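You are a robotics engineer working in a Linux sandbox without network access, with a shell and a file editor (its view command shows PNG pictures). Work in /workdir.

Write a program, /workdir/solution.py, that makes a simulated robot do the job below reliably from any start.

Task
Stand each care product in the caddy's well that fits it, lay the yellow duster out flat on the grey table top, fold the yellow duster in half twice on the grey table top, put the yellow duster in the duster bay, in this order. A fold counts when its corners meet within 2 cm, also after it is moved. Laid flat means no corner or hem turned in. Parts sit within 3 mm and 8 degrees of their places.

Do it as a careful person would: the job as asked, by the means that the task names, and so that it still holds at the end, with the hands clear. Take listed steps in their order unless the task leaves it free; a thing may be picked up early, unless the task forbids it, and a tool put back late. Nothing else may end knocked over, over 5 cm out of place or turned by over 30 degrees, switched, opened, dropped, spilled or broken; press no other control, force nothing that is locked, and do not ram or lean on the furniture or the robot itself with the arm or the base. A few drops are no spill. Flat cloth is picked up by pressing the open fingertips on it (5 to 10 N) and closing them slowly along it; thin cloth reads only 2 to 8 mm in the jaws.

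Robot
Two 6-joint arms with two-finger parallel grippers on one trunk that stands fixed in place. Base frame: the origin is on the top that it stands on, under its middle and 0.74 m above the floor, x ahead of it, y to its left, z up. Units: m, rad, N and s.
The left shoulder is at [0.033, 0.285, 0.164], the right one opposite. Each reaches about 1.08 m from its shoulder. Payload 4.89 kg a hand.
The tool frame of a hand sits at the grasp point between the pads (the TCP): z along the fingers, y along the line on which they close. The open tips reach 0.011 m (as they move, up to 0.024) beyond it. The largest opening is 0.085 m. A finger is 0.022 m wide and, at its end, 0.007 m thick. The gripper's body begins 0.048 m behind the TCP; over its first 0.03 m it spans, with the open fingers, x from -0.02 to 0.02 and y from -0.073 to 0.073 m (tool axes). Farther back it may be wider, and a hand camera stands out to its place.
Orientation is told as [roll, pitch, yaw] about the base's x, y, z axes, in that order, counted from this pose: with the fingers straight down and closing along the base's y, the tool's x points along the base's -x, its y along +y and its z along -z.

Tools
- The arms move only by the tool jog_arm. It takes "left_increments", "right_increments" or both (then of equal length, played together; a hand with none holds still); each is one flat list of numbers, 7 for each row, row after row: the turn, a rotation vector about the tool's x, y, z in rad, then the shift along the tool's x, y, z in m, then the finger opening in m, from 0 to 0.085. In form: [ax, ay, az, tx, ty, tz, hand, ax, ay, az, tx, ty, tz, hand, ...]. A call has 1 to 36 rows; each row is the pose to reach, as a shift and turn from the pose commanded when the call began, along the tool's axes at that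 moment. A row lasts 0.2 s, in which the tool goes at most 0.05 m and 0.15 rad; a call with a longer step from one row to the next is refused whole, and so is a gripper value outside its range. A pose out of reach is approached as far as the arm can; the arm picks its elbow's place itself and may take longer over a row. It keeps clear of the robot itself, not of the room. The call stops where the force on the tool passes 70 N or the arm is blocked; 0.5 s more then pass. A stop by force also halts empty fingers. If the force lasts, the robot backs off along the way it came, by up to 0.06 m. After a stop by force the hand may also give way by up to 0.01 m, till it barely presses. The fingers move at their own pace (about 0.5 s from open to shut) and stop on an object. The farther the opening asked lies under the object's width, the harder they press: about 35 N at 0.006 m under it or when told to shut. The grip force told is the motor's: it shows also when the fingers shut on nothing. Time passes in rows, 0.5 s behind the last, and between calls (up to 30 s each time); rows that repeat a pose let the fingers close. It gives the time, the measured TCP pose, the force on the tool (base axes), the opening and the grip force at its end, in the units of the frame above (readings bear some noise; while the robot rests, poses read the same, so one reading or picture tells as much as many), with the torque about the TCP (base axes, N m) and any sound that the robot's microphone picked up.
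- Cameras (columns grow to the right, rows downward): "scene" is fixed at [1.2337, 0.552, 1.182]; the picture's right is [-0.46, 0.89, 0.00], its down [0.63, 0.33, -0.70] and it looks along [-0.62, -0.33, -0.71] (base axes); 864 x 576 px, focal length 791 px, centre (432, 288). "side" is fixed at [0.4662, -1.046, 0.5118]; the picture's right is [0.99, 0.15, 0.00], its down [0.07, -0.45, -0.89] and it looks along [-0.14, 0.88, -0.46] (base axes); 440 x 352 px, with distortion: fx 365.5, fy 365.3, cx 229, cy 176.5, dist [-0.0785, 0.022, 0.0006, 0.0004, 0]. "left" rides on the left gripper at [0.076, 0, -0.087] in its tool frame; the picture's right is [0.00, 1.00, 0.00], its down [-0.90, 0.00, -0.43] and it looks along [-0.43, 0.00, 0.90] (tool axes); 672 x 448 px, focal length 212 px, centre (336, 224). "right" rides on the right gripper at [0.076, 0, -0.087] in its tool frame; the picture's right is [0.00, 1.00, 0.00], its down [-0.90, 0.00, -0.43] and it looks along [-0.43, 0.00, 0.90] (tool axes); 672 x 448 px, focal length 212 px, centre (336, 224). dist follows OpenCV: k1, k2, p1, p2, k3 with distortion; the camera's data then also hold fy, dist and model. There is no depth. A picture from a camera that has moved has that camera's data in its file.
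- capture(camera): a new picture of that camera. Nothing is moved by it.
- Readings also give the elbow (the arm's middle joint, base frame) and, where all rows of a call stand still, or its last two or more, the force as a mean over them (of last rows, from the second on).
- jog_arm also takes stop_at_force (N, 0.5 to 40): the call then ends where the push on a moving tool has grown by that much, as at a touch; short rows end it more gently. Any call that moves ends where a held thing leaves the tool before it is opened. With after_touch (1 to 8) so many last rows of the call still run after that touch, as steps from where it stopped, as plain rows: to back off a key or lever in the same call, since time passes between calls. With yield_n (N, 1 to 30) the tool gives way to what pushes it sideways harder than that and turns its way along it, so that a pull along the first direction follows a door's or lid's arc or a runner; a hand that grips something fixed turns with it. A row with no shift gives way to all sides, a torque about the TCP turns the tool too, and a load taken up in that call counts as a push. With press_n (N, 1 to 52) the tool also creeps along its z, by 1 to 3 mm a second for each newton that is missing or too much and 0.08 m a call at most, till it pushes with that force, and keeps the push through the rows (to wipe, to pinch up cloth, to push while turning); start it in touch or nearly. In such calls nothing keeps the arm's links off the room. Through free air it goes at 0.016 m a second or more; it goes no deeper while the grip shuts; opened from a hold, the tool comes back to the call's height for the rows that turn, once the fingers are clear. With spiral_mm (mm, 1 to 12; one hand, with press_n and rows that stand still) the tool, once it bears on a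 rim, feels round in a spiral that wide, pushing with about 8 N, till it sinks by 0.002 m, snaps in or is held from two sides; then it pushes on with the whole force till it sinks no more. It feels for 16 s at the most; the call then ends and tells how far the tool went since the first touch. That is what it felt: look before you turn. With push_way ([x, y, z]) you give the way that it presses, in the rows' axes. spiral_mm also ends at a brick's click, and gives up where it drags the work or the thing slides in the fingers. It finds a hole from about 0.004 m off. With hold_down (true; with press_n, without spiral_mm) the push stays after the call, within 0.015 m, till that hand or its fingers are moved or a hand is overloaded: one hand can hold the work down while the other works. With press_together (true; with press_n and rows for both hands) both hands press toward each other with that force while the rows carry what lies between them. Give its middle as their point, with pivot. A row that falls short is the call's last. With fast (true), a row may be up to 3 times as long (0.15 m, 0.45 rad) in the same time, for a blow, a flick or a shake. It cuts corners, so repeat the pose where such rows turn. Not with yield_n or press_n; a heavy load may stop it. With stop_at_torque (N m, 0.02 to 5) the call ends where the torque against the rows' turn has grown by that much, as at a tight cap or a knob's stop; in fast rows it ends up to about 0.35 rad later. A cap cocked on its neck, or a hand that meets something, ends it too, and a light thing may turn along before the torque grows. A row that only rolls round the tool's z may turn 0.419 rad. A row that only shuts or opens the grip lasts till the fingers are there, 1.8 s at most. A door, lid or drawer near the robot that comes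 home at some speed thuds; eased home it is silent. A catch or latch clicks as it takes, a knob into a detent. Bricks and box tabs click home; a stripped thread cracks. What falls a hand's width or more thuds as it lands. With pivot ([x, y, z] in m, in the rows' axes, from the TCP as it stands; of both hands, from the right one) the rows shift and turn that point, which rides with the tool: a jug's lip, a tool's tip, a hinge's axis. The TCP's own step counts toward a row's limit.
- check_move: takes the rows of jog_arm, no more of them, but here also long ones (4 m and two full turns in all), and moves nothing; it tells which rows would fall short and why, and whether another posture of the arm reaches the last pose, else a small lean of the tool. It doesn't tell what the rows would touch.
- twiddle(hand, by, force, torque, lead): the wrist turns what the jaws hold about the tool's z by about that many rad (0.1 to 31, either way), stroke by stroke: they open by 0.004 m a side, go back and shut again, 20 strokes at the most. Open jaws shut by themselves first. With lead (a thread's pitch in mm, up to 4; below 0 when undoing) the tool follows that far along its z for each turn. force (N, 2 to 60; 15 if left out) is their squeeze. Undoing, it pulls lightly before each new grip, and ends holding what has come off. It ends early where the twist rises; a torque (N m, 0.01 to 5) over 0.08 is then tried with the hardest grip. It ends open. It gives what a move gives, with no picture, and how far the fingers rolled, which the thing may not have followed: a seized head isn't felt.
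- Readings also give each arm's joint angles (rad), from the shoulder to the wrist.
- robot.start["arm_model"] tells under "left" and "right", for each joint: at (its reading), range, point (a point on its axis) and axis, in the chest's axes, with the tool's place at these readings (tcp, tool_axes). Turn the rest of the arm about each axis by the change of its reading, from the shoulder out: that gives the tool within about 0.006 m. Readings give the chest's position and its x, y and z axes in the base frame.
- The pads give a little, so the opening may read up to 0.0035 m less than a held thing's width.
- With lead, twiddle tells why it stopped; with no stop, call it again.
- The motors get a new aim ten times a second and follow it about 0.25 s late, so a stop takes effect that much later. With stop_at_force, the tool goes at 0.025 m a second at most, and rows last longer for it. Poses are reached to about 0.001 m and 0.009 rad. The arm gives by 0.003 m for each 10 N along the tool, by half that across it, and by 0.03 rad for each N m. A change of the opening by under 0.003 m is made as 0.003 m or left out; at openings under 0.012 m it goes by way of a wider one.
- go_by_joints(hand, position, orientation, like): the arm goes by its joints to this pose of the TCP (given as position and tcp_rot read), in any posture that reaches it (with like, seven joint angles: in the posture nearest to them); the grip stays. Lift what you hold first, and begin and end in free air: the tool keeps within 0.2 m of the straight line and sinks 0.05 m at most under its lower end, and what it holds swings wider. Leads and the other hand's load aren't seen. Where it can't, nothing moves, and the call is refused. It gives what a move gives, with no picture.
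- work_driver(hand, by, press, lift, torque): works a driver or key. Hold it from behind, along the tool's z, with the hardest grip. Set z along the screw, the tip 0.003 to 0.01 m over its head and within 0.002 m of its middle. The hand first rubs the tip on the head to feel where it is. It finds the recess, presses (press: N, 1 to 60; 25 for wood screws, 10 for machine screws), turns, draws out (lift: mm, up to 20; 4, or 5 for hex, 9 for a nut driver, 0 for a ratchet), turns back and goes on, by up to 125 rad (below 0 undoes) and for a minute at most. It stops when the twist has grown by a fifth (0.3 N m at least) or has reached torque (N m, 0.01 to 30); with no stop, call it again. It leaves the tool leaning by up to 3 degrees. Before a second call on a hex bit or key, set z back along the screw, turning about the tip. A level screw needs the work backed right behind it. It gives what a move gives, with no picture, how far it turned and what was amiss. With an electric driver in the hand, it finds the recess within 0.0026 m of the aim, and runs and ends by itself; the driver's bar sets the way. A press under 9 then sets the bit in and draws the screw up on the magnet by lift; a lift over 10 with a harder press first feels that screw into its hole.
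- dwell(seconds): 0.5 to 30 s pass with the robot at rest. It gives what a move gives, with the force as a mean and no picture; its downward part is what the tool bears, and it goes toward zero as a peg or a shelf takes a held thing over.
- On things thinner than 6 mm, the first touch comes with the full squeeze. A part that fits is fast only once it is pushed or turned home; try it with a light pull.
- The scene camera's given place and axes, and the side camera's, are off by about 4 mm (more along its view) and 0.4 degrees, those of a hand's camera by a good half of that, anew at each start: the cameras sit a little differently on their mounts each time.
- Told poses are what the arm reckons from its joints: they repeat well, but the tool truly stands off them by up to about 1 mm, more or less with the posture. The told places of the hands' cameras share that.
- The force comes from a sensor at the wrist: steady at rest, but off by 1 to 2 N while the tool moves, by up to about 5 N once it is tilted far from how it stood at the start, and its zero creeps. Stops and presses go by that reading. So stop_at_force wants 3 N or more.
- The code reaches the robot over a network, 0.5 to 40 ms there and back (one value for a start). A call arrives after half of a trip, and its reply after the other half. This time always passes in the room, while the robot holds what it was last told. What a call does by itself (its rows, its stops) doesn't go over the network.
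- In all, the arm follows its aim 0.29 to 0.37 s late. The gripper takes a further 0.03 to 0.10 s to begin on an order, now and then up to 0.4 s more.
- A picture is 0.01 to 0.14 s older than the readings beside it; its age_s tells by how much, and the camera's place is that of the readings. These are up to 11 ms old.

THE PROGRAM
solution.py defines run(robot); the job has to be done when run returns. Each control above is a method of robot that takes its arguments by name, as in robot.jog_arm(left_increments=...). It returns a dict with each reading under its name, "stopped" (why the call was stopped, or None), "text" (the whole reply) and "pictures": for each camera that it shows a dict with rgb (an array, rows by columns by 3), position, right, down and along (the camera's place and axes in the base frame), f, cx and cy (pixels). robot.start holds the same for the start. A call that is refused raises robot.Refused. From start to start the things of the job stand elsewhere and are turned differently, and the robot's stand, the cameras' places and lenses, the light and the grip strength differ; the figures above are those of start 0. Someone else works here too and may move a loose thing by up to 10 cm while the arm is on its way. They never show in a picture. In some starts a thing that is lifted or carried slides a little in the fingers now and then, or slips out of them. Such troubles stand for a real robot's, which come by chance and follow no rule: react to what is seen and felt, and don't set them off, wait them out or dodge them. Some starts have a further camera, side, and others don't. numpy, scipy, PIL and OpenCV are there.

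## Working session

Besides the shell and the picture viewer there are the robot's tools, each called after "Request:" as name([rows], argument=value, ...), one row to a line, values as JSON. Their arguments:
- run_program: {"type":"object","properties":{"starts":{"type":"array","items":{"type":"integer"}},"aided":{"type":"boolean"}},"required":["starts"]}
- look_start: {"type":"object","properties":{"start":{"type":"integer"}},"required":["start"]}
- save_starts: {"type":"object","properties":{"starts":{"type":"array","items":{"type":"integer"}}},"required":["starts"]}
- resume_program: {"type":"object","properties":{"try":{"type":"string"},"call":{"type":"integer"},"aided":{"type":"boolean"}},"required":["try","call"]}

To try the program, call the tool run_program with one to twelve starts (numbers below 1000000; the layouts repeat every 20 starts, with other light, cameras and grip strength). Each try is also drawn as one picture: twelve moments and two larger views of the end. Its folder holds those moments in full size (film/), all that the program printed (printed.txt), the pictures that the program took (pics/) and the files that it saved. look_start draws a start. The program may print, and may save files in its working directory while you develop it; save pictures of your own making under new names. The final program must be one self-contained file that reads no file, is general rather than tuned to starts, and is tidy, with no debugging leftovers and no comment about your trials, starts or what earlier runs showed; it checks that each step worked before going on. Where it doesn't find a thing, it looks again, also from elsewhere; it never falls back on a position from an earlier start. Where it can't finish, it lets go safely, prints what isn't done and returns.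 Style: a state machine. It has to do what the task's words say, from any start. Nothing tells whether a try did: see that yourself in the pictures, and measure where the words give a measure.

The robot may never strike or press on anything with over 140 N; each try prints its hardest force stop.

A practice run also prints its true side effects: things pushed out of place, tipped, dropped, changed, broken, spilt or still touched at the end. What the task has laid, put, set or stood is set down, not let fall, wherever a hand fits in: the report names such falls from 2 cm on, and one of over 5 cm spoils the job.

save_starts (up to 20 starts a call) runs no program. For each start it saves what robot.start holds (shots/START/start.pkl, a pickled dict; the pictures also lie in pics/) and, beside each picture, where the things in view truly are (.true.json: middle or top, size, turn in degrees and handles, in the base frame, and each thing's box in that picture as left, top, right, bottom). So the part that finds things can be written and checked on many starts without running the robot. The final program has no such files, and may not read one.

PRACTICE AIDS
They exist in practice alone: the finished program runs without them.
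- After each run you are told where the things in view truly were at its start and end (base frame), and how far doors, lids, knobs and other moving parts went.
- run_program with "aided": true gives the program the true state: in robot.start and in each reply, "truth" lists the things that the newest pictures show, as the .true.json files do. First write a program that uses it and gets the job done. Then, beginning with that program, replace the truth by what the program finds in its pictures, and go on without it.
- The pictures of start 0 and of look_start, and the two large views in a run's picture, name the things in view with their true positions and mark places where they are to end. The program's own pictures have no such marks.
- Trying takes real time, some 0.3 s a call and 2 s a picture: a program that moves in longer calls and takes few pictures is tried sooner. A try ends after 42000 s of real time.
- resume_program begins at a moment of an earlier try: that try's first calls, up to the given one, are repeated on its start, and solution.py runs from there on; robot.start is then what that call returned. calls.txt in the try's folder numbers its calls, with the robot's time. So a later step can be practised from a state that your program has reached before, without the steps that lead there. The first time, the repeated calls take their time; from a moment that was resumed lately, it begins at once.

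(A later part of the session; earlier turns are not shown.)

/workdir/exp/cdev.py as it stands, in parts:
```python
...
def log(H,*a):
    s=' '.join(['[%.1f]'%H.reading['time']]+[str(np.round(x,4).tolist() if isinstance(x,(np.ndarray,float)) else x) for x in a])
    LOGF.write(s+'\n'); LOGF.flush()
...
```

View /workdir/v/g.png

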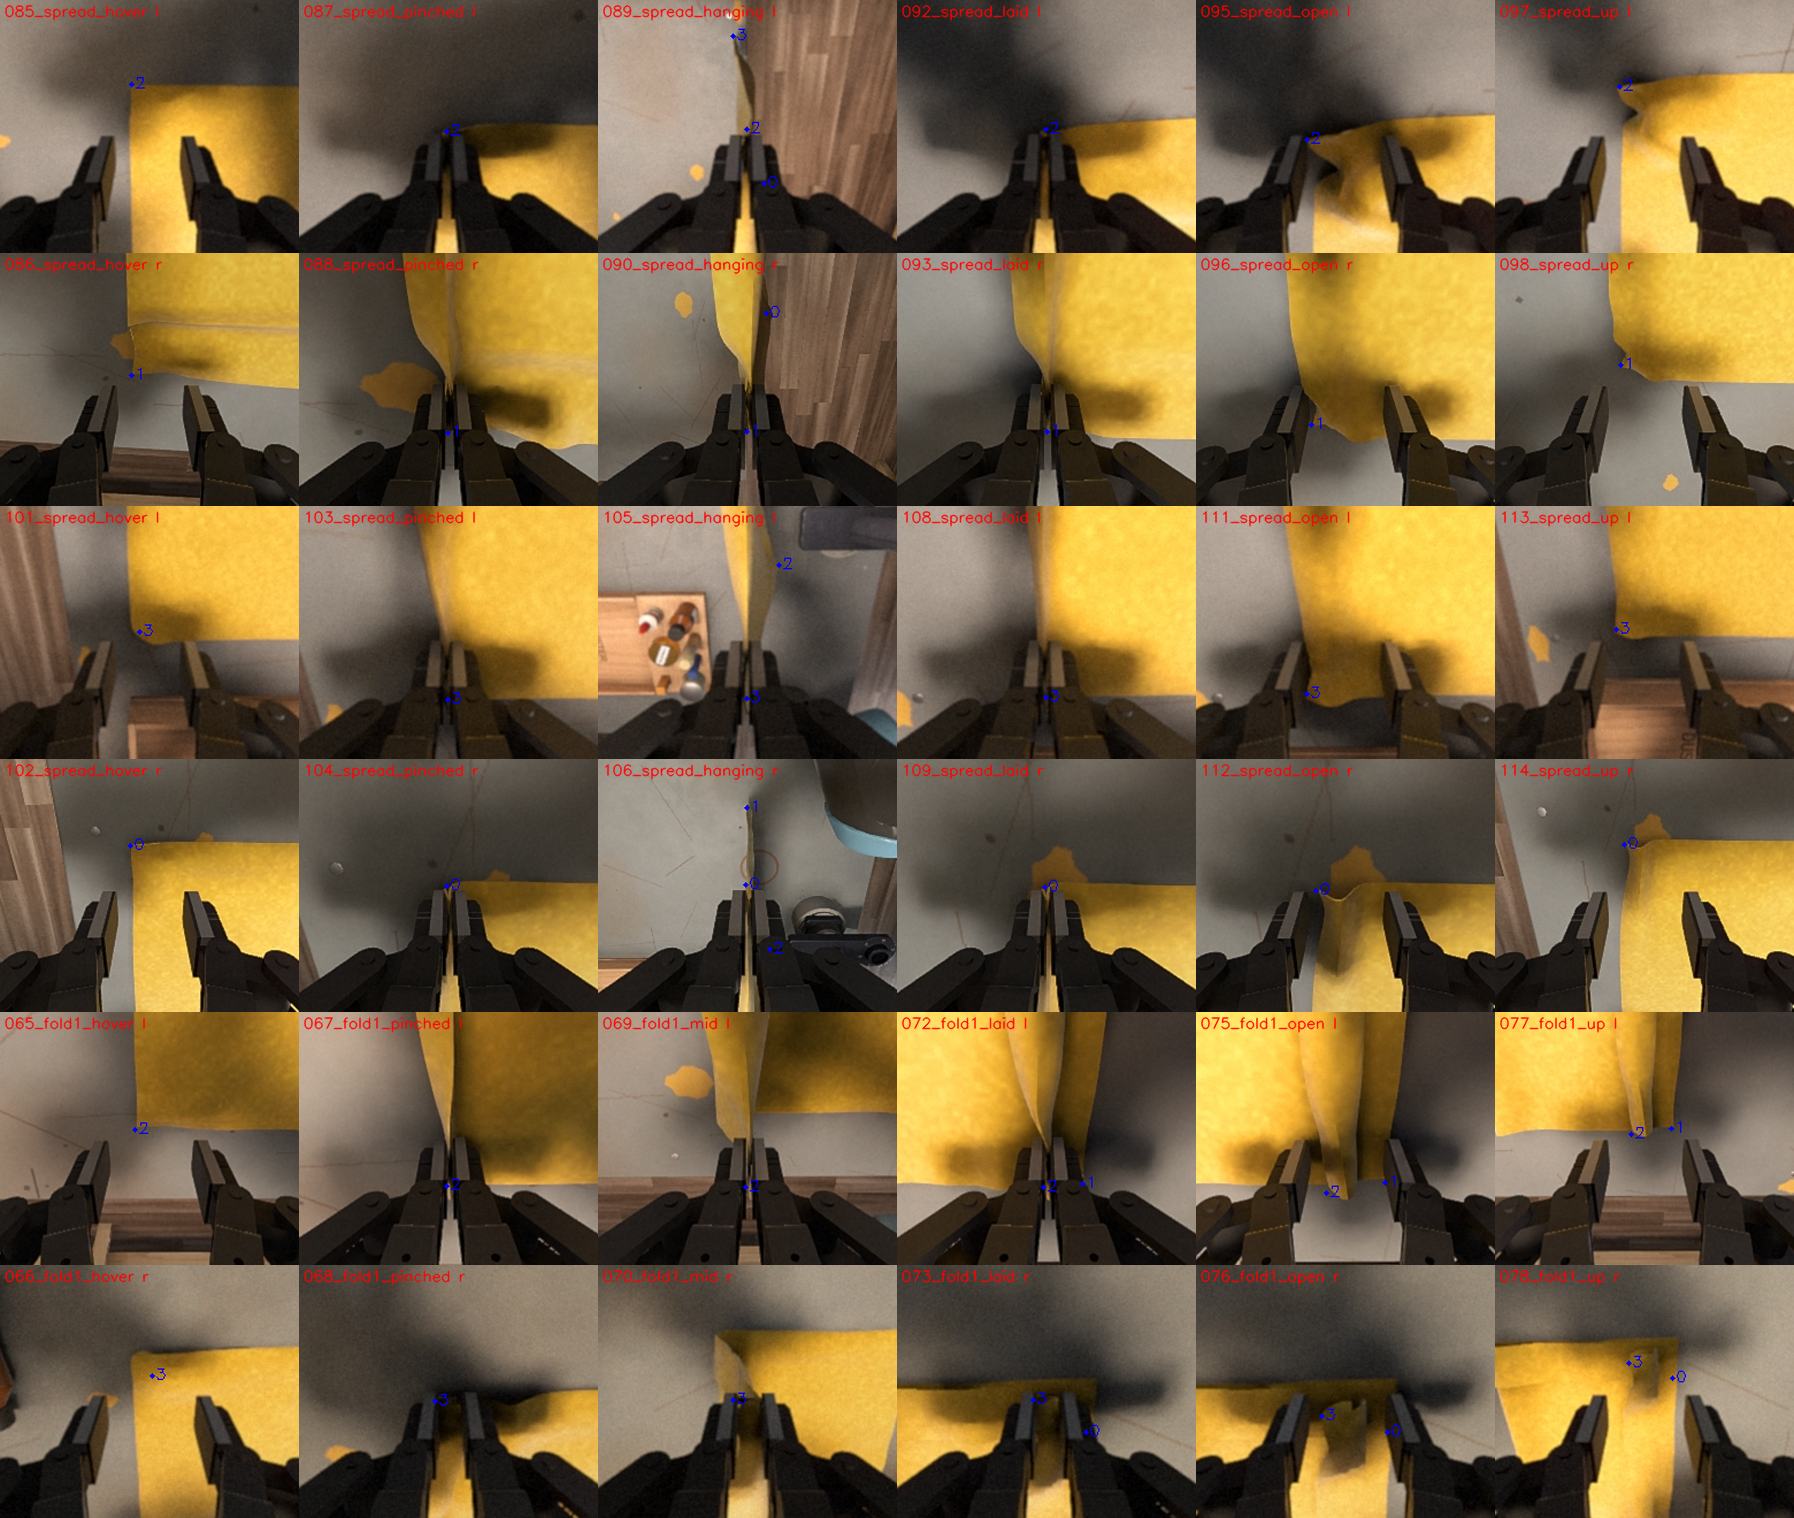

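```bash
cd /workdir && cat > /tmp/a.py <<'E'
import re,glob,ast,numpy as np
for s in (4,6,10,12,16,17):
    print('==',s)
    for l in open(f'runs/007_start{s}/log.txt'):
        m=re.match(r'\[([\d.]+)\] snap (\d+) (scene spread hanging|right look|right spread pinched|scene spread laid) (\[\[.*\]\]) ([\d.]+) ([\d.]+)',l)
        if m and (m[3]!='right look' or float(m[5])>.85): print(m[2],m[3][6:].ljust(15),' '.join('(%4d %4d %3d)'%tuple(np.array(c)*1000) for c in ast.literal_eval(m[4])),m[5],m[6])
E
python3 /tmp/a.py | head -75
```

```text
== 4
80 look            ( 276  115   1) ( 459  227   2) ( 547  -79   1) ( 242 -141   1) 0.87 0.033
84 spread pinched  ( 277  125   2) ( 434  213   1) ( 513  -86   1) ( 246 -147   1) 0.82 0.03
87 spread hanging  ( 137  145  35) ( 156  149 310) ( 151 -165 321) ( 146 -142  43) 0.16 0.332
90 spread laid     ( 218  173   1) ( 508  149   1) ( 500 -165   3) ( 220 -128   1) 0.93 0.016
96 look            ( 220  173   1) ( 531  152   1) ( 519 -163   1) ( 220 -128   1) 0.97 0.013
100 spread pinched  ( 257  170   2) ( 532  153   1) ( 519 -163   1) ( 236 -131   1) 0.91 0.026
103 spread hanging  ( 599  151 317) ( 596  163  29) ( 475    8   1) ( 564   87  49) 0.15 0.329
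106 spread laid     ( 250  151   3) ( 490  187   1) ( 481   -5   1) ( 504  102   1) 0.41 0.032
== 6
40 spread pinched  ( 404 -226   1) ( 320  -81   1) ( 541 -236   1) ( 379 -480   1) 0.67 0.036
43 spread hanging  ( 174   29  26) ( 145   36 317) ( 153 -250 307) ( 130 -240  13) 0.13 0.33
46 spread laid     ( 236   73   1) ( 495   36   1) ( 509 -248   5) ( 201 -235   5) 0.87 0.017
52 look            ( 235   73   1) ( 518   38   1) ( 512 -250   1) ( 201 -234   5) 0.9 0.017
56 spread pinched  ( 228   50   1) ( 505   18  17) ( 511 -252   3) ( 199 -231   5) 0.85 0.017
59 spread hanging  ( 154   38 315) ( 144 -247 332) ( 121 -258  25) (  71   49  47) 0.14 0.332
62 spread laid     ( 504   35   1) ( 495 -247  18) ( 202 -271   1) ( 193   49   1) 0.9 0.019
68 look            ( 502   34   1) ( 508 -254   8) ( 202 -271   1) ( 192   47   1) 0.96 0.017
72 spread pinched  ( 479   33   1) ( 485 -256   1) ( 205 -272   1) ( 195   47   1) 0.89 0.017
75 spread hanging  ( 144   46 310) ( 155 -244 310) ( 114 -271  37) (  98   46  32) 0.16 0.332
78 spread laid     ( 496   42   0) ( 507 -245   0) ( 218 -276   1) ( 210   45   1) 0.89 0.02
84 look            ( 518   38   1) ( 512 -257   7) ( 219 -276   1) ( 210   44   1) 0.93 0.017
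88 spread pinched  ( 518   37   1) ( 506 -227  13) ( 220 -247   1) ( 204   37   1) 0.87 0.018
91 spread hanging  ( 624 -261  26) ( 597 -245 329) ( 599   45 316) ( 567   46  29) 0.11 0.329
94 spread laid     ( 544 -268   7) ( 249 -246  14) ( 249   44   1) ( 541   52   1) 0.93 0.016
100 look            ( 544 -268   7) ( 228 -246   5) ( 230   46   7) ( 541   52   1) 0.97 0.016
104 spread pinched  ( 513 -268   2) ( 230 -250   7) ( 233   57   3) ( 517   38  25) 0.91 0.025
107 spread hanging  ( 143 -254 317) ( 149 -236  25) ( 103   65  30) ( 144   54 341) 0.07 0.341
110 spread laid     ( 494 -254   2) ( 230 -218   1) ( 201   69   1) ( 494   54  26) 0.93 0.026
116 look            ( 508 -254   6) ( 230 -218   1) ( 200   69   1) ( 516   62  14) 0.98 0.016
== 10
58 spread pinched  ( 403   48   1) ( 284  214   2) ( 482  -33   3) ( 254 -177   1) 0.58 0.03
61 spread hanging  ( 365  106   2) ( 361  -30   1) ( 274 -127 264) ( 262 -153   1) 0.26 0.274
64 spread laid     ( 364  106   2) ( 359  -26   1) ( 494 -168   5) ( 257 -156   1) 0.37 0.034
== 12
62 spread pinched  ( 302 -126  13) ( 439   19   1) ( 294  100  18) ( 448  -20   0) 0.33 0.047
65 spread hanging  ( 193  -90 321) ( 223  -72  83) ( 104  134  38) ( 151  117 310) 0.2 0.333
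68 spread laid     ( 534  -91   1) ( 361 -124   1) ( 201  119   1) ( 502  116   1) 0.67 0.039
105 spread pinched  ( 497  -74   1) ( 502  204   1) ( 243  138  14) ( 527  134  13) 0.44 0.043
108 spread hanging  ( 663  163  20) ( 605  134 316) ( 609 -135 331) ( 661 -142  18) 0.18 0.331
111 spread laid     ( 563  168   1) ( 254  134   1) ( 260 -136  14) ( 552 -153  14) 0.94 0.02
117 look            ( 564  168   1) ( 247  144   1) ( 248 -146   6) ( 555 -152  14) 0.95 0.016
== 16
52 spread pinched  ( 349   83  13) ( 295  195  10) ( 495  -46   2) ( 254 -172   1) 0.64 0.026
55 spread hanging  ( 101  163  25) ( 149  153 324) ( 143 -160 316) ( 116 -146  36) 0.17 0.334
58 spread laid     ( 261  162   1) ( 499  153   7) ( 495 -161   2) ( 250 -148   1) 0.86 0.018
64 look            ( 261  162   1) ( 519  160   1) ( 517 -161   1) ( 250 -147   1) 0.89 0.011
== 17
56 spread pinched  ( 444  -78   1) ( 326  203  15) ( 310  117   4) ( 248 -122   2) 0.56 0.037
59 spread hanging  ( 144 -142 304) ( 151  160 331) (  85  195  48) (  94  -99  26) 0.17 0.334
62 spread laid     ( 488 -136   1) ( 499  161  15) ( 199  178   1) ( 224 -127  23) 0.94 0.032
68 look            ( 492 -146   1) ( 522  171  10) ( 200  178   1) ( 224 -127  23) 0.97 0.033
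72 spread pinched  ( 494 -146   1) ( 521  173  10) ( 213  181   1) ( 227 -121  23) 0.95 0.033
75 spread hanging  ( 494 -146   1) ( 521  173  10) ( 207  181   1) ( 225 -123  24) 0.95 0.033
78 spread laid     ( 494 -146   1) ( 521  173  10) ( 207  181   1) ( 225 -123  24) 0.95 0.033
84 look            ( 494 -146   1) ( 521  173  10) ( 207  181   1) ( 214 -129  24) 0.96 0.033
95 look            ( 494 -146   1) ( 521  173  10) ( 207  178   1) ( 214 -129  24) 0.96 0.033
99 spread pinched  ( 513 -131   1) ( 505  153  16) ( 208  147   2) ( 225 -125  24) 0.91 0.037
102 spread hanging  ( 139 -146  12) ( 146 -145 330) ( 146  158 319) ( 103  163  43) 0.12 0.335
105 spread laid     ( 206 -163   1) ( 497 -136  20) ( 495  161   3) ( 216  147  24) 0.94 0.033
111 look            ( 207 -163   1) ( 509 -138  12) ( 505  160   1) ( 216  146  24) 0.94 0.032
```

```bash
cd /workdir && for s in 0 6 10 12 4; do grep -hE "\] (insert|spiral|TROUBLE|no plan)" runs/007_start$s/log.txt | cut -c1-150; done | head -42; grep -hE "\] (spiral|TROUBLE|no plan|tipped)" runs/007_start*/log.txt | cut -c1-170
```

```text
[16.4] insert beeswax tin right [-0.0003, 0.0004, -0.0003] [0.0005, 0.0, 0.03] True [-0.0004, 0.0002, -0.0003]
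[36.8] insert paint pot right [0.0004, -0.0001, 0.0005] [0.001, 0.0, 0.03] False [0.0002, 0.0, 0.0]
[57.5] insert filler stick right [0.0007, -0.0002, 0.0001] [0.001, 0.0005, 0.031] False [0.0006, -0.0005, -0.0004]
[73.4] insert scratch pen right [0.0004, 0.0002, -0.0003] [-0.0, 0.0, 0.03] False [0.0006, -0.0002, 0.0]
[94.7] insert glue bottle left [-0.0006, 0.0, 0.0008] [-0.0, 0.0, 0.03] True [-0.0003, 0.0, 0.0009]
[110.9] insert oil bottle left [-0.0007, 0.0002, -0.0] [0.0, -0.0005, 0.028] True [-0.0002, 0.0, 0.0018]
[132.7] insert wax brush right [0.0031, 0.0007, -0.0004] [0.004, 0.001, 0.03] False [-0.001, -0.0006, -0.001]
[19.5] insert beeswax tin right [-0.0005, 0.0006, -0.0013] [-0.0005, 0.0, 0.029] True [-0.0, 0.0, -0.0003]
[37.9] insert paint pot right [0.0006, 0.0001, -0.0004] [-0.001, 0.0, 0.028] False [-0.0, 0.0001, 0.0013]
[56.3] insert filler stick right [-0.0, -0.0001, -0.0002] [-0.001, -0.0005, 0.029] False [0.0002, 0.0, 0.0012]
[79.5] insert scratch pen left [0.0001, 0.0005, 0.0007] [-0.0, 0.001, 0.03] True [-0.0001, 0.0002, 0.0007]
[96.4] insert glue bottle right [0.0001, 0.0005, 0.0001] [0.001, -0.0, 0.029] False [0.0005, -0.0001, 0.0007]
[110.9] insert oil bottle right [0.0, -0.0001, 0.0004] [0.0, -0.0005, 0.03] False [0.0, -0.0004, 0.0002]
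[135.1] insert wax brush left [-0.001, 0.0005, -0.0002] [-0.001, 0.001, 0.03] True [0.0009, -0.0009, -0.0004]
[20.5] insert beeswax tin left [-0.0003, 0.0002, 0.0008] [-0.0015, 0.001, 0.024] True [0.0016, -0.0011, 0.0063]
[38.3] insert paint pot left [-0.0009, -0.0002, 0.0001] [-0.002, 0.001, 0.03] True [0.0017, -0.001, 0.0003]
[56.5] insert filler stick left [-0.0007, -0.0003, -0.0005] [-0.002, 0.0005, 0.03] True [0.002, -0.0009, -0.0004]
[71.9] insert scratch pen left [0.0001, -0.0002, 0.0006] [-0.001, 0.001, 0.027] True [0.0012, -0.0007, 0.0034]
[87.0] insert glue bottle left [-0.0003, 0.0002, 0.0005] [-0.001, 0.001, 0.029] True [0.001, -0.0008, 0.0015]
[96.2] TROUBLE oil bottle stopped in row 5 (left hand): the held thing left the tool; the commanded pose is now the measured one
[109.8] insert oil bottle left [-0.0002, 0.0001, 0.0002] [0.001, 0.0025, 0.03] True [-0.0006, -0.0024, 0.0002]
[129.8] insert wax brush right [0.0003, -0.0004, -0.0022] [-0.001, 0.0, 0.031] False [0.0002, -0.0005, -0.0035]
[21.3] insert beeswax tin left [0.0001, -0.0002, -0.0] [-0.0005, -0.0, 0.024] True [0.0003, -0.0002, 0.0057]
[30.9] TROUBLE paint pot the right hand fell short
[37.9] TROUBLE paint pot the right hand fell short
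[44.9] TROUBLE paint pot the right hand fell short
[63.5] insert filler stick left [-0.0005, -0.0003, 0.0006] [-0.0, -0.0005, 0.03] True [0.0002, 0.0002, 0.0004]
[80.6] insert scratch pen left [-0.0006, -0.0004, -0.0004] [-0.0, -0.001, 0.03] True [-0.0004, -0.0001, -0.0003]
[95.5] insert glue bottle left [-0.0001, 0.0006, 0.0002] [-0.0, -0.0, 0.031] True [0.0003, 0.0007, -0.0006]
[113.0] insert oil bottle left [0.0001, -0.0004, 0.0006] [0.0, -0.0005, 0.029] True [0.0001, -0.0, 0.0015]
[133.9] insert wax brush right [-0.0007, -0.0006, -0.0021] [-0.001, 0.0, 0.029] True [-0.0006, 0.0, -0.0009]
[22.8] insert beeswax tin left [-0.0003, -0.0003, 0.0004] [-0.0005, -0.001, 0.03] True [-0.0001, -0.0, 0.0001]
[40.2] insert paint pot left [-0.0005, -0.0005, -0.0001] [-0.001, -0.001, 0.03] False [0.0006, 0.0012, -0.0003]
[58.1] insert filler stick left [-0.0014, -0.0007, 0.0016] [-0.001, -0.0005, 0.031] True [-0.0004, -0.0, 0.0008]
[75.5] insert scratch pen left [-0.0004, -0.0003, 0.0008] [-0.001, -0.0, 0.031] True [-0.0003, -0.0005, -0.0001]
[89.9] insert glue bottle left [0.0001, -0.0002, -0.0002] [-0.001, -0.0, 0.031] True [0.0005, 0.0003, -0.0008]
[108.4] insert oil bottle right [-0.0006, 0.001, 0.0015] [0.001, 0.0015, 0.031] False [-0.002, -0.001, 0.0003]
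[131.0] insert wax brush left [-0.0004, 0.0002, -0.0002] [-0.001, 0.0, 0.03] True [-0.0, 0.0002, -0.0003]
[96.2] TROUBLE oil bottle stopped in row 5 (left hand): the held thing left the tool; the commanded pose is now the measured one
[30.9] TROUBLE paint pot the right hand fell short
[37.9] TROUBLE paint pot the right hand fell short
[44.9] TROUBLE paint pot the right hand fell short
[92.1] tipped oil bottle
[86.9] TROUBLE glue bottle stopped in row 18 (right hand): the held thing left the tool; the commanded pose is now the measured one
[89.2] tipped glue bottle
[103.3] TROUBLE oil bottle stopped in row 4 (left hand): the held thing left the tool; the commanded pose is now the measured one
[105.5] tipped oil bottle
[100.4] TROUBLE oil bottle stopped in row 5 (left hand): the held thing left the tool; the commanded pose is now the measured one
[102.5] tipped oil bottle
```

```bash
cd /workdir; ls; ls src exp; wc -l src/*.py exp/*.py; cat build.sh; ls runs | head -80
```

```text
__pycache__
build.sh
close.py
exp
looks.py
pics
runs
shots
show.py
solution.py
src
start0
tools.py
v
exp:
base0.py
c1.py
c2.py
cdev.py
dev.py
e1.py
e2.py
e3.py
m1.py
m2.py
t_cloth.py
t_plan.py

src:
00_head.py
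10_arms.py
20_things.py
30_motion.py
40_pictures.py
44_outline.py
50_plan.py
55_pinch.py
   64 src/00_head.py
  140 src/10_arms.py
  110 src/20_things.py
  147 src/30_motion.py
   62 src/40_pictures.py
  113 src/44_outline.py
   45 src/50_plan.py
   70 src/55_pinch.py
   59 exp/base0.py
   79 exp/c1.py
  213 exp/c2.py
   23 exp/cdev.py
   16 exp/dev.py
   21 exp/e1.py
   31 exp/e2.py
   77 exp/e3.py
    6 exp/m1.py
    8 exp/m2.py
   26 exp/t_cloth.py
   26 exp/t_plan.py
 1336 total
#!/bin/bash
cat src/[0-5]*.py "$@" > solution.py; python3 -m py_compile solution.py
002_start0
003_start0
003_start6
004_start0
004_start1
004_start12
004_start14
004_start15
004_start2
004_start3
004_start4
004_start5
004_start6
004_start7
004_start9
005_start6
006_start6
007_start0
007_start1
007_start10
007_start12
007_start13
007_start16
007_start17
007_start2
007_start3
007_start4
007_start6
007_start8
```

```bash
cd /workdir; cat src/00_head.py src/10_arms.py src/20_things.py src/30_motion.py
```

```text
"""Stand seven care products in their wells, then spread, fold and stow a duster.

The job is a state machine (class Job, at the end). Below it lie a model of the
two arms, a motion layer, and the picture analysis for caddy, products and cloth.

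A pose is the array [x, y, z, yaw, pitch, roll] of a hand's grasp point in the
base frame. Its yaw is not wrapped: it stays within half a turn of the arm's
heading, so that a straight line between two poses never winds up the wrist.
"""
import itertools
import math
from dataclasses import dataclass, replace

import cv2
import numpy as np
from scipy import ndimage, optimize, signal
from scipy.spatial.transform import Rotation

HANDS = ("left", "right")
OTHER = {"left": "right", "right": "left"}
UP = np.array([0.0, 0.0, 1.0])
OPEN = 0.085


class Trouble(Exception):
    """A step has not worked; the state machine decides how to go on."""


def norm(v):
    return np.linalg.norm(v, axis=-1)


def unit(v):
    v = np.asarray(v, float)
    return v / np.maximum(norm(v), 1e-9)[..., None]


def dot(a, b):
    return (a * b).sum(-1)


def wrap(angle, period=2 * math.pi):
    return (angle + period / 2) % period - period / 2


def bearing(v):
    v = np.asarray(v)
    return np.arctan2(v[..., 1], v[..., 0])


def direction(angle):
    return np.stack([np.cos(angle), np.sin(angle)], -1)


def across(v):
    """The plane vector v turned left by a right angle."""
    return np.stack([-v[..., 1], v[..., 0]], -1)


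def at_height(xy, z):
    xy = np.asarray(xy, float)[..., :2]
    return np.concatenate([xy, np.broadcast_to(z, xy.shape[:-1])[..., None]], -1)


# ---------------------------------------------------------------- the arms

UPPER_ARM, FOREARM, WRIST_LINK, TOOL_LENGTH = 0.425, 0.392, 0.1, 0.242
SHOULDER_SIDE, FOREARM_SIDE, WRIST_SIDE = 0.138, 0.007, 0.134
WRIST_TURN = 2.95
FINGERS_DOWN = np.diag([-1.0, 1.0, -1.0])
MAST = [((0.0, 0.0, 0.03), (-0.02, 0.0, 0.09), 3, 0.048),
        ((-0.02, 0.0, 0.10), (-0.24, 0.0, 1.0), 24, 0.030)]


def make_pose(place, yaw=0.0, pitch=0.0, roll=0.0):
    place = np.asarray(place, float)
    parts = np.broadcast_arrays(place[..., 0], place[..., 1], place[..., 2], yaw, pitch, roll)
    return np.stack(parts, -1)


def moved(pose, shift=(0.0, 0.0, 0.0), z=None):
    pose = np.array(pose, float)
    pose[..., :len(shift)] += shift
    if z is not None:
        pose[..., 2] = z
    return pose


def tool_axes(pose):
    pose = np.asarray(pose, float)
    turn = Rotation.from_euler("ZYX", pose.reshape(-1, 6)[:, 3:]).as_matrix()
    return (turn @ FINGERS_DOWN).reshape(pose.shape[:-1] + (3, 3))


def tip_length(opening):
    """How far the fingertips reach beyond the grasp point."""
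    return math.sqrt(0.0571 ** 2 - (opening / 2 - 0.0049) ** 2) - 0.0325


def strung(links):
    """Balls (centres, radii) along links given as (start, end, count, radius)."""
    centres = [np.linspace(a, b, n, axis=-2) for a, b, n, _ in links]
    radii = [np.full(n, r) for _, _, n, r in links]
    return np.concatenate(centres, -2), np.concatenate(radii)


def joined(*balls):
    return np.concatenate([c for c, _ in balls], -2), np.concatenate([r for _, r in balls])


def ball_gap(a, b):
    """The least distance between two sets of balls."""
    (p, r), (q, s) = a, b
    square = dot(p, p)[..., None] + dot(q, q)[..., None, :] - 2 * p @ np.swapaxes(q, -1, -2)
    return (np.sqrt(np.maximum(square, 0)) - r[:, None] - s).min((-1, -2))


def finger_balls(opening):
    """Both fingers with their links, in the tool frame."""
    half, tip = opening / 2, tip_length(opening)
    knuckle = (0.055 + 0.008 * opening / OPEN, -0.063 - 0.024 * opening / OPEN)
    links = []
    for x, y in itertools.product((-1, 1), repeat=2):
        pad, joint = y * (half + 0.0035), (0.007 * x, y * (half + 0.024), tip - 0.051)
        links += [((0.007 * x, pad, tip - 0.004), (0.007 * x, pad, tip - 0.034), 4, 0.005),
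                  ((0.007 * x, y * (half + 0.010), tip - 0.040), joint, 2, 0.009),
                  (joint, (0.007 * x, y * knuckle[0], knuckle[1]), 3, 0.011),
                  ((0.013 * x, y * (half + 0.008), tip - 0.046), (0.013 * x, y * 0.014, -0.075), 3, 0.008)]
    return strung(links)


PALM = strung([((0, -0.028, -0.068), (0, 0.028, -0.068), 3, 0.021),
               ((0, 0, -0.105), (0, 0, -0.20), 4, 0.042),
               ((-0.046, -0.01, -0.092), (-0.046, 0.01, -0.092), 2, 0.022),
               ((0.055, 0, -0.108), (0.080, 0, -0.094), 2, 0.020)])


class Arm:
    """Closed-form kinematics of one arm, elbow up, for one pose or many."""

    def __init__(self, start, hand):
        self.foot = np.add(start["chest position"], start["arm_model"][hand]["point"][0])
        self.inward = -1.0 if hand == "left" else 1.0

    def heading(self, pose):
        wrist = pose[..., :3] - TOOL_LENGTH * tool_axes(pose)[..., 2] - self.foot
        side = np.arcsin(WRIST_SIDE / np.maximum(norm(wrist[..., :2]), WRIST_SIDE))
        return bearing(wrist) - self.inward * side

    def unwound(self, pose):
        pose = np.array(pose, float)
        heading = self.heading(pose)
        pose[..., 3] = heading + wrap(pose[..., 3] - heading)
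        return pose

    def body(self, pose, opening):
        """The arm's parts as balls, and the slack (m) left to its reach and joints."""
        pose = np.asarray(pose, float)
        axes, heading = tool_axes(pose), self.heading(pose)
        fingers = axes[..., 2]
        ahead = at_height(direction(heading), 0.0)
        side = self.inward * np.cross(UP, ahead)
        link = unit(np.cross(fingers, self.inward * side))
        wrist = pose[..., :3] - TOOL_LENGTH * fingers
        bend = wrist - WRIST_LINK * link
        out, high = dot(bend - self.foot, ahead), bend[..., 2] - self.foot[2]
        span = np.hypot(out, high)
        cosine = (UPPER_ARM ** 2 + span ** 2 - FOREARM ** 2) / (2 * UPPER_ARM * np.maximum(span, 1e-3))
        lean = np.arctan2(out, high) - np.arccos(np.clip(cosine, -1, 1))
        foot = np.broadcast_to(self.foot, ahead.shape)
        elbow = foot + UPPER_ARM * (np.sin(lean)[..., None] * ahead + np.cos(lean)[..., None] * UP)
        end = bend - (WRIST_SIDE - FOREARM_SIDE) * side
        local, radii = joined(finger_balls(opening), PALM)
        slack = np.minimum.reduce([
            UPPER_ARM + FOREARM - 0.006 - span, span - 0.14, 0.2 * (lean + 1.55),
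            norm((wrist - self.foot)[..., :2]) - WRIST_SIDE - 0.015,
            0.2 * (WRIST_TURN - np.abs(pose[..., 3] - heading))])
        return {
            "slack": slack,
            "hand": (pose[..., None, :3] + local @ np.swapaxes(axes, -1, -2), radii),
            "wrist": strung([(wrist, wrist - 0.02 * fingers, 2, 0.046),
                             (wrist, bend - 0.02 * link, 4, 0.044),
                             (bend, end - 0.02 * side, 4, 0.044)]),
            "forearm": strung([(end, elbow + FOREARM_SIDE * side, 10, 0.047)]),
            "trunk": strung([(foot - 0.15 * UP, foot - 0.11 * UP, 2, 0.076),
                             (foot - 0.06 * UP, foot + 0.02 * UP, 3, 0.064),
                             (foot, foot + 0.165 * side, 5, 0.064),
                             (foot + SHOULDER_SIDE * side, elbow + SHOULDER_SIDE * side, 11, 0.056),
                             (elbow, elbow + 0.165 * side, 4, 0.064)]),
        }


def whole(body):
    return joined(*(body[part] for part in ("hand", "wrist", "forearm", "trunk")))


def own_gap(body):
    """The room that an arm keeps from its limits, from itself and from the mast."""
    far = joined(body["hand"], body["wrist"])
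    return np.minimum.reduce([body["slack"] + 0.02, ball_gap(far, body["trunk"]),
                              ball_gap(body["hand"], body["forearm"]),
                              ball_gap(whole(body), strung(MAST))])


# ---------------------------------------------------------------- the things


@dataclass(frozen=True)
class Kind:
    """A product: its outline as (height, radius), and its well in the caddy's frame."""
    name: str
    outline: tuple
    grip_height: float
    well: tuple
    well_radius: float
    square: bool = False

    @property
    def height(self):
        return self.outline[-1][0]

    @property
    def radius(self):
        return max(r for _, r in self.outline)

    def radius_at(self, height):
        return np.interp(height, *zip(*self.outline))

    @property
    def width(self):
        return 2 * float(self.radius_at(self.grip_height))


def millimetres(*pairs):
    return tuple((a / 1000, b / 1000) for a, b in pairs)


KINDS = (
    Kind("beeswax tin", millimetres((0, 27.5), (33, 27.5), (33.1, 28), (43, 28)), 0.038, (0.0225, 0.0), 0.0285),
    Kind("paint pot", millimetres((0, 23), (55, 23), (55.1, 23.5), (59, 23.5)), 0.047, (-0.026, 0.077), 0.024),
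    Kind("filler stick", millimetres((0, 9), (60, 9)), 0.047, (0.033, 0.0735), 0.0098, square=True),
    Kind("scratch pen", millimetres((0, 8), (45, 8), (45.1, 8.5), (75, 8.5)), 0.060, (-0.038, 0.020), 0.0092),
    Kind("glue bottle", millimetres((0, 15), (58, 15), (65, 7), (88, 2.5)), 0.048, (0.031, -0.074), 0.0157),
    Kind("oil bottle", millimetres((0, 19), (78, 19), (88, 11), (89, 12.5), (105, 12.5)), 0.064, (-0.029, -0.0795), 0.0197),
    Kind("wax brush", millimetres((0, 11), (75, 11), (95, 12.5), (106, 8)), 0.066, (-0.037, -0.025), 0.0118),
)
BLOCK_HALF, BLOCK_TOP, WELL_FLOOR = (0.06, 0.11), 0.028, 0.006
BAY_MIDDLE, BAY_HALF, BAY_FLOOR = (0.162, 0.0), (0.102, 0.104), 0.006
WALL, WALL_TOP = 0.006, 0.034


@dataclass
class Product:
    """Where a product is: the middle of its foot, its axis and its turn."""
    kind: Kind
    foot: np.ndarray
    axis: np.ndarray
    turn: float = 0.0

    @property
    def upright(self):
        return self.axis[2] > 0.95

    def point(self, height):
        return self.foot + height * self.axis

    def distance(self, points):
        offset = points - self.foot
        high = offset @ self.axis
        out = norm(offset - high[..., None] * self.axis)
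        kind, result = self.kind, np.inf
        for (low, r0), (top, r1) in zip(kind.outline, kind.outline[1:]):
            radius = max(r0, r1) * (1.3 if kind.square else 1.0)
            result = np.minimum(result, box_distance(out - radius, np.maximum(high - top, low - high)))
        return result


def box_distance(*beyond):
    beyond = np.stack(beyond, -1)
    return norm(np.maximum(beyond, 0)) + np.minimum(beyond.max(-1), 0)


@dataclass
class Caddy:
    """The caddy's frame: the middle of its block of wells, x towards the bay."""
    place: np.ndarray
    turn: float

    def to_base(self, points):
        points = np.array(points, float)
        x = direction(self.turn)
        points[..., :2] = self.place + points[..., :1] * x + points[..., 1:2] * across(x)
        return points

    def from_base(self, points):
        x, offset = direction(self.turn), points[..., :2] - self.place
        return offset @ x, offset @ across(x)

    def seat(self, kind):
        return Product(kind, self.to_base([*kind.well, WELL_FLOOR]), UP, self.turn)

    def distance(self, points):
        (x, y), z = self.from_base(points), points[..., 2]
        block = box_distance(np.abs(x) - BLOCK_HALF[0], np.abs(y) - BLOCK_HALF[1], z - BLOCK_TOP)
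        bay = box_distance(np.abs(x - BAY_MIDDLE[0]) - BAY_HALF[0], np.abs(y) - BAY_HALF[1])
        return np.minimum(block, box_distance(np.abs(bay - WALL / 2) - WALL / 2, z - WALL_TOP))


def room_gap(balls, things):
    centres, radii = balls
    gaps = [(thing.distance(centres) - radii).min(-1) for thing in things]
    return np.minimum.reduce(gaps + [np.full(centres.shape[:-2], 1.0)])


# ---------------------------------------------------------------- moving

ROWS_PER_CALL, ROW_SHIFT, ROW_TURN = 36, 0.045, 0.135
OWN_MARGIN, ARMS_MARGIN = 0.012, 0.02


def row_count(a, b, step=ROW_SHIFT):
    turn = Rotation.from_matrix(tool_axes(a).T @ tool_axes(b)).magnitude()
    turn = max(turn, norm(b[3:] - a[3:]))
    return max(1, math.ceil(norm(b[:3] - a[:3]) / step - 1e-6), math.ceil(turn / ROW_TURN))


def traced(poses, step=ROW_SHIFT):
    """All rows along straight lines through these poses, the first included."""
    lines = [np.linspace(a, b, row_count(a, b, step) + 1)[1:] for a, b in zip(poses, poses[1:])]
    return np.concatenate([np.asarray(poses[:1], float)] + lines)


class Hands:
    """Drives the two hands and keeps track of what they were told."""

    def __init__(self, robot):
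        self.robot = robot
        self.arm = {hand: Arm(robot.start, hand) for hand in HANDS}
        self.reading = dict(robot.start)
        self.aim = {hand: self.pose(hand) for hand in HANDS}
        self.opening = {hand: min(self.width(hand), OPEN) for hand in HANDS}

    def pose(self, hand):
        roll, pitch, yaw = self.reading[f"{hand}_tcp_rot"]
        return self.arm[hand].unwound(make_pose(self.reading[f"{hand}_position"], yaw, pitch, roll))

    def width(self, hand):
        return self.reading[f"{hand}_width"]

    def body(self, hand, pose=None):
        return self.arm[hand].body(self.aim[hand] if pose is None else pose, self.opening[hand])

    def call(self, name, **arguments):
        try:
            reply = getattr(self.robot, name)(**arguments)
        except self.robot.Refused as refusal:
            raise Trouble(f"{name} was refused: {refusal}") from refusal
        self.reading.update(reply)
        return reply

    def increments(self, hand, poses, openings):
        axes = tool_axes(self.aim[hand])
        turns = Rotation.from_matrix(axes.T @ tool_axes(poses)).as_rotvec()
        shifts = (poses[:, :3] - self.aim[hand][:3]) @ axes
        return np.column_stack([turns, shifts, np.clip(openings, 0, OPEN)]).ravel().tolist()

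    def play(self, rows, openings=None, **options):
        """Play rows of poses for one hand or both; tells why they stopped, or None."""
        count = len(next(iter(rows.values())))
        openings = {hand: np.broadcast_to((openings or {}).get(hand, self.opening[hand]), count)
                    for hand in rows}
        for first in range(0, count, ROWS_PER_CALL):
            part = slice(first, first + ROWS_PER_CALL)
            lists = {f"{hand}_increments": self.increments(hand, np.asarray(poses[part]), openings[hand][part])
                     for hand, poses in rows.items()}
            stopped = self.call("jog_arm", **lists, **options)["stopped"]
            for hand, poses in rows.items():
                self.aim[hand], self.opening[hand] = np.array(poses[part][-1]), float(openings[hand][part][-1])
                self.follow(hand, bool(stopped) or "press_n" in options)
            if stopped:
                return stopped
        return None

    def follow(self, hand, cut_short):
        """Take the aim from the readings where the rows no longer tell it."""
        pose = self.pose(hand)
        if norm(pose[3:] - self.aim[hand][3:]) > 0.03:
            self.aim[hand] = pose
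        elif cut_short or norm(pose[:3] - self.aim[hand][:3]) > 0.006:
            self.aim[hand][:3] = pose[:3]

    def move(self, paths, step=ROW_SHIFT, openings=None, **options):
        """Go through lists of poses, the hands in step; tells why it stopped, or None."""
        paths = {hand: [self.aim[hand], *np.reshape(path, (-1, 6))] for hand, path in paths.items()}
        rows = {hand: [] for hand in paths}
        for leg in range(1, max(map(len, paths.values()))):
            ends = {hand: (path[min(leg, len(path)) - 1], path[min(leg, len(path) - 1)])
                    for hand, path in paths.items()}
            count = max(row_count(a, b, step) for a, b in ends.values())
            for hand, (a, b) in ends.items():
                rows[hand] += list(np.linspace(a, b, count + 1)[1:])
        return self.play(rows, openings, **options)

    def go(self, paths, step=ROW_SHIFT, openings=None):
        """A move through free air, which has to arrive."""
        stopped = self.move(paths, step, openings)
        if stopped:
            raise Trouble(stopped)
        for hand, path in paths.items():
            if norm(self.pose(hand)[:3] - np.reshape(path, (-1, 6))[-1, :3]) > 0.015:
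                raise Trouble(f"the {hand} hand fell short")

    def settle(self, hand, pose, tolerance=0.0003):
        """Nudge the hand until its reading, not only its aim, is at this pose."""
        for _ in range(3):
            error = pose - self.pose(hand)
            if norm(error[:2]) < tolerance and abs(error[2]) < 3 * tolerance:
                return
            self.go({hand: moved(self.aim[hand], error[:3])})

    def grip(self, openings):
        return self.play({hand: [self.aim[hand]] for hand in openings}, openings)

    def gap(self, hand, poses, opening, things, other=None):
        """The room that each pose leaves; below zero it must not be used."""
        body = self.arm[hand].body(poses, opening)
        balls = whole(body)
        other = whole(self.body(OTHER[hand], other))
        above_table = (body["hand"][0][..., 2] - body["hand"][1]).min(-1) + 0.012
        return np.minimum.reduce([own_gap(body) - OWN_MARGIN, ball_gap(balls, other) - ARMS_MARGIN,
                                  room_gap(balls, things), above_table])

    def route(self, hand, start, goal, things, lowest=0.0, other=None):
        """The shortest of a few simple ways between two poses that keeps clear."""
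        ways = [[goal]]
        for z in (max(start[2], goal[2], lowest), 0.22, 0.32, 0.42):
            first, last = moved(start, z=max(z, start[2])), moved(goal, z=max(z, goal[2]))
            ways.append([first, last, goal])
            for x, share in itertools.product((0.36, 0.48), (0.15, 0.5, 0.85)):
                via = first + share * (last - first)
                via[0] = max(via[0], x)
                ways += [[via, goal], [first, via, last, goal]]
        lengths = [len(traced([start] + way)) for way in ways]
        ends = self.gap(hand, np.array([start, goal]), self.opening[hand], things, other)
        for index in np.argsort(lengths, kind="stable"):
            poses = traced([start] + ways[index], 0.02)
            if poses[:, 2].min() < lowest - 1e-6:
                continue
            gaps = self.gap(hand, poses, self.opening[hand], things, other)
            if gaps.min() >= min(0.008, ends.min() - 0.001):
                return ways[index]
        return None

    def travel(self, hand, goal, things, opening=None, lowest=0.0):
        goal = self.arm[hand].unwound(goal)
        way = self.route(hand, self.aim[hand], goal, things, lowest)
        if way is None:
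            raise Trouble(f"no clear way for the {hand} hand")
        self.go({hand: way}, openings=None if opening is None else {hand: opening})
```

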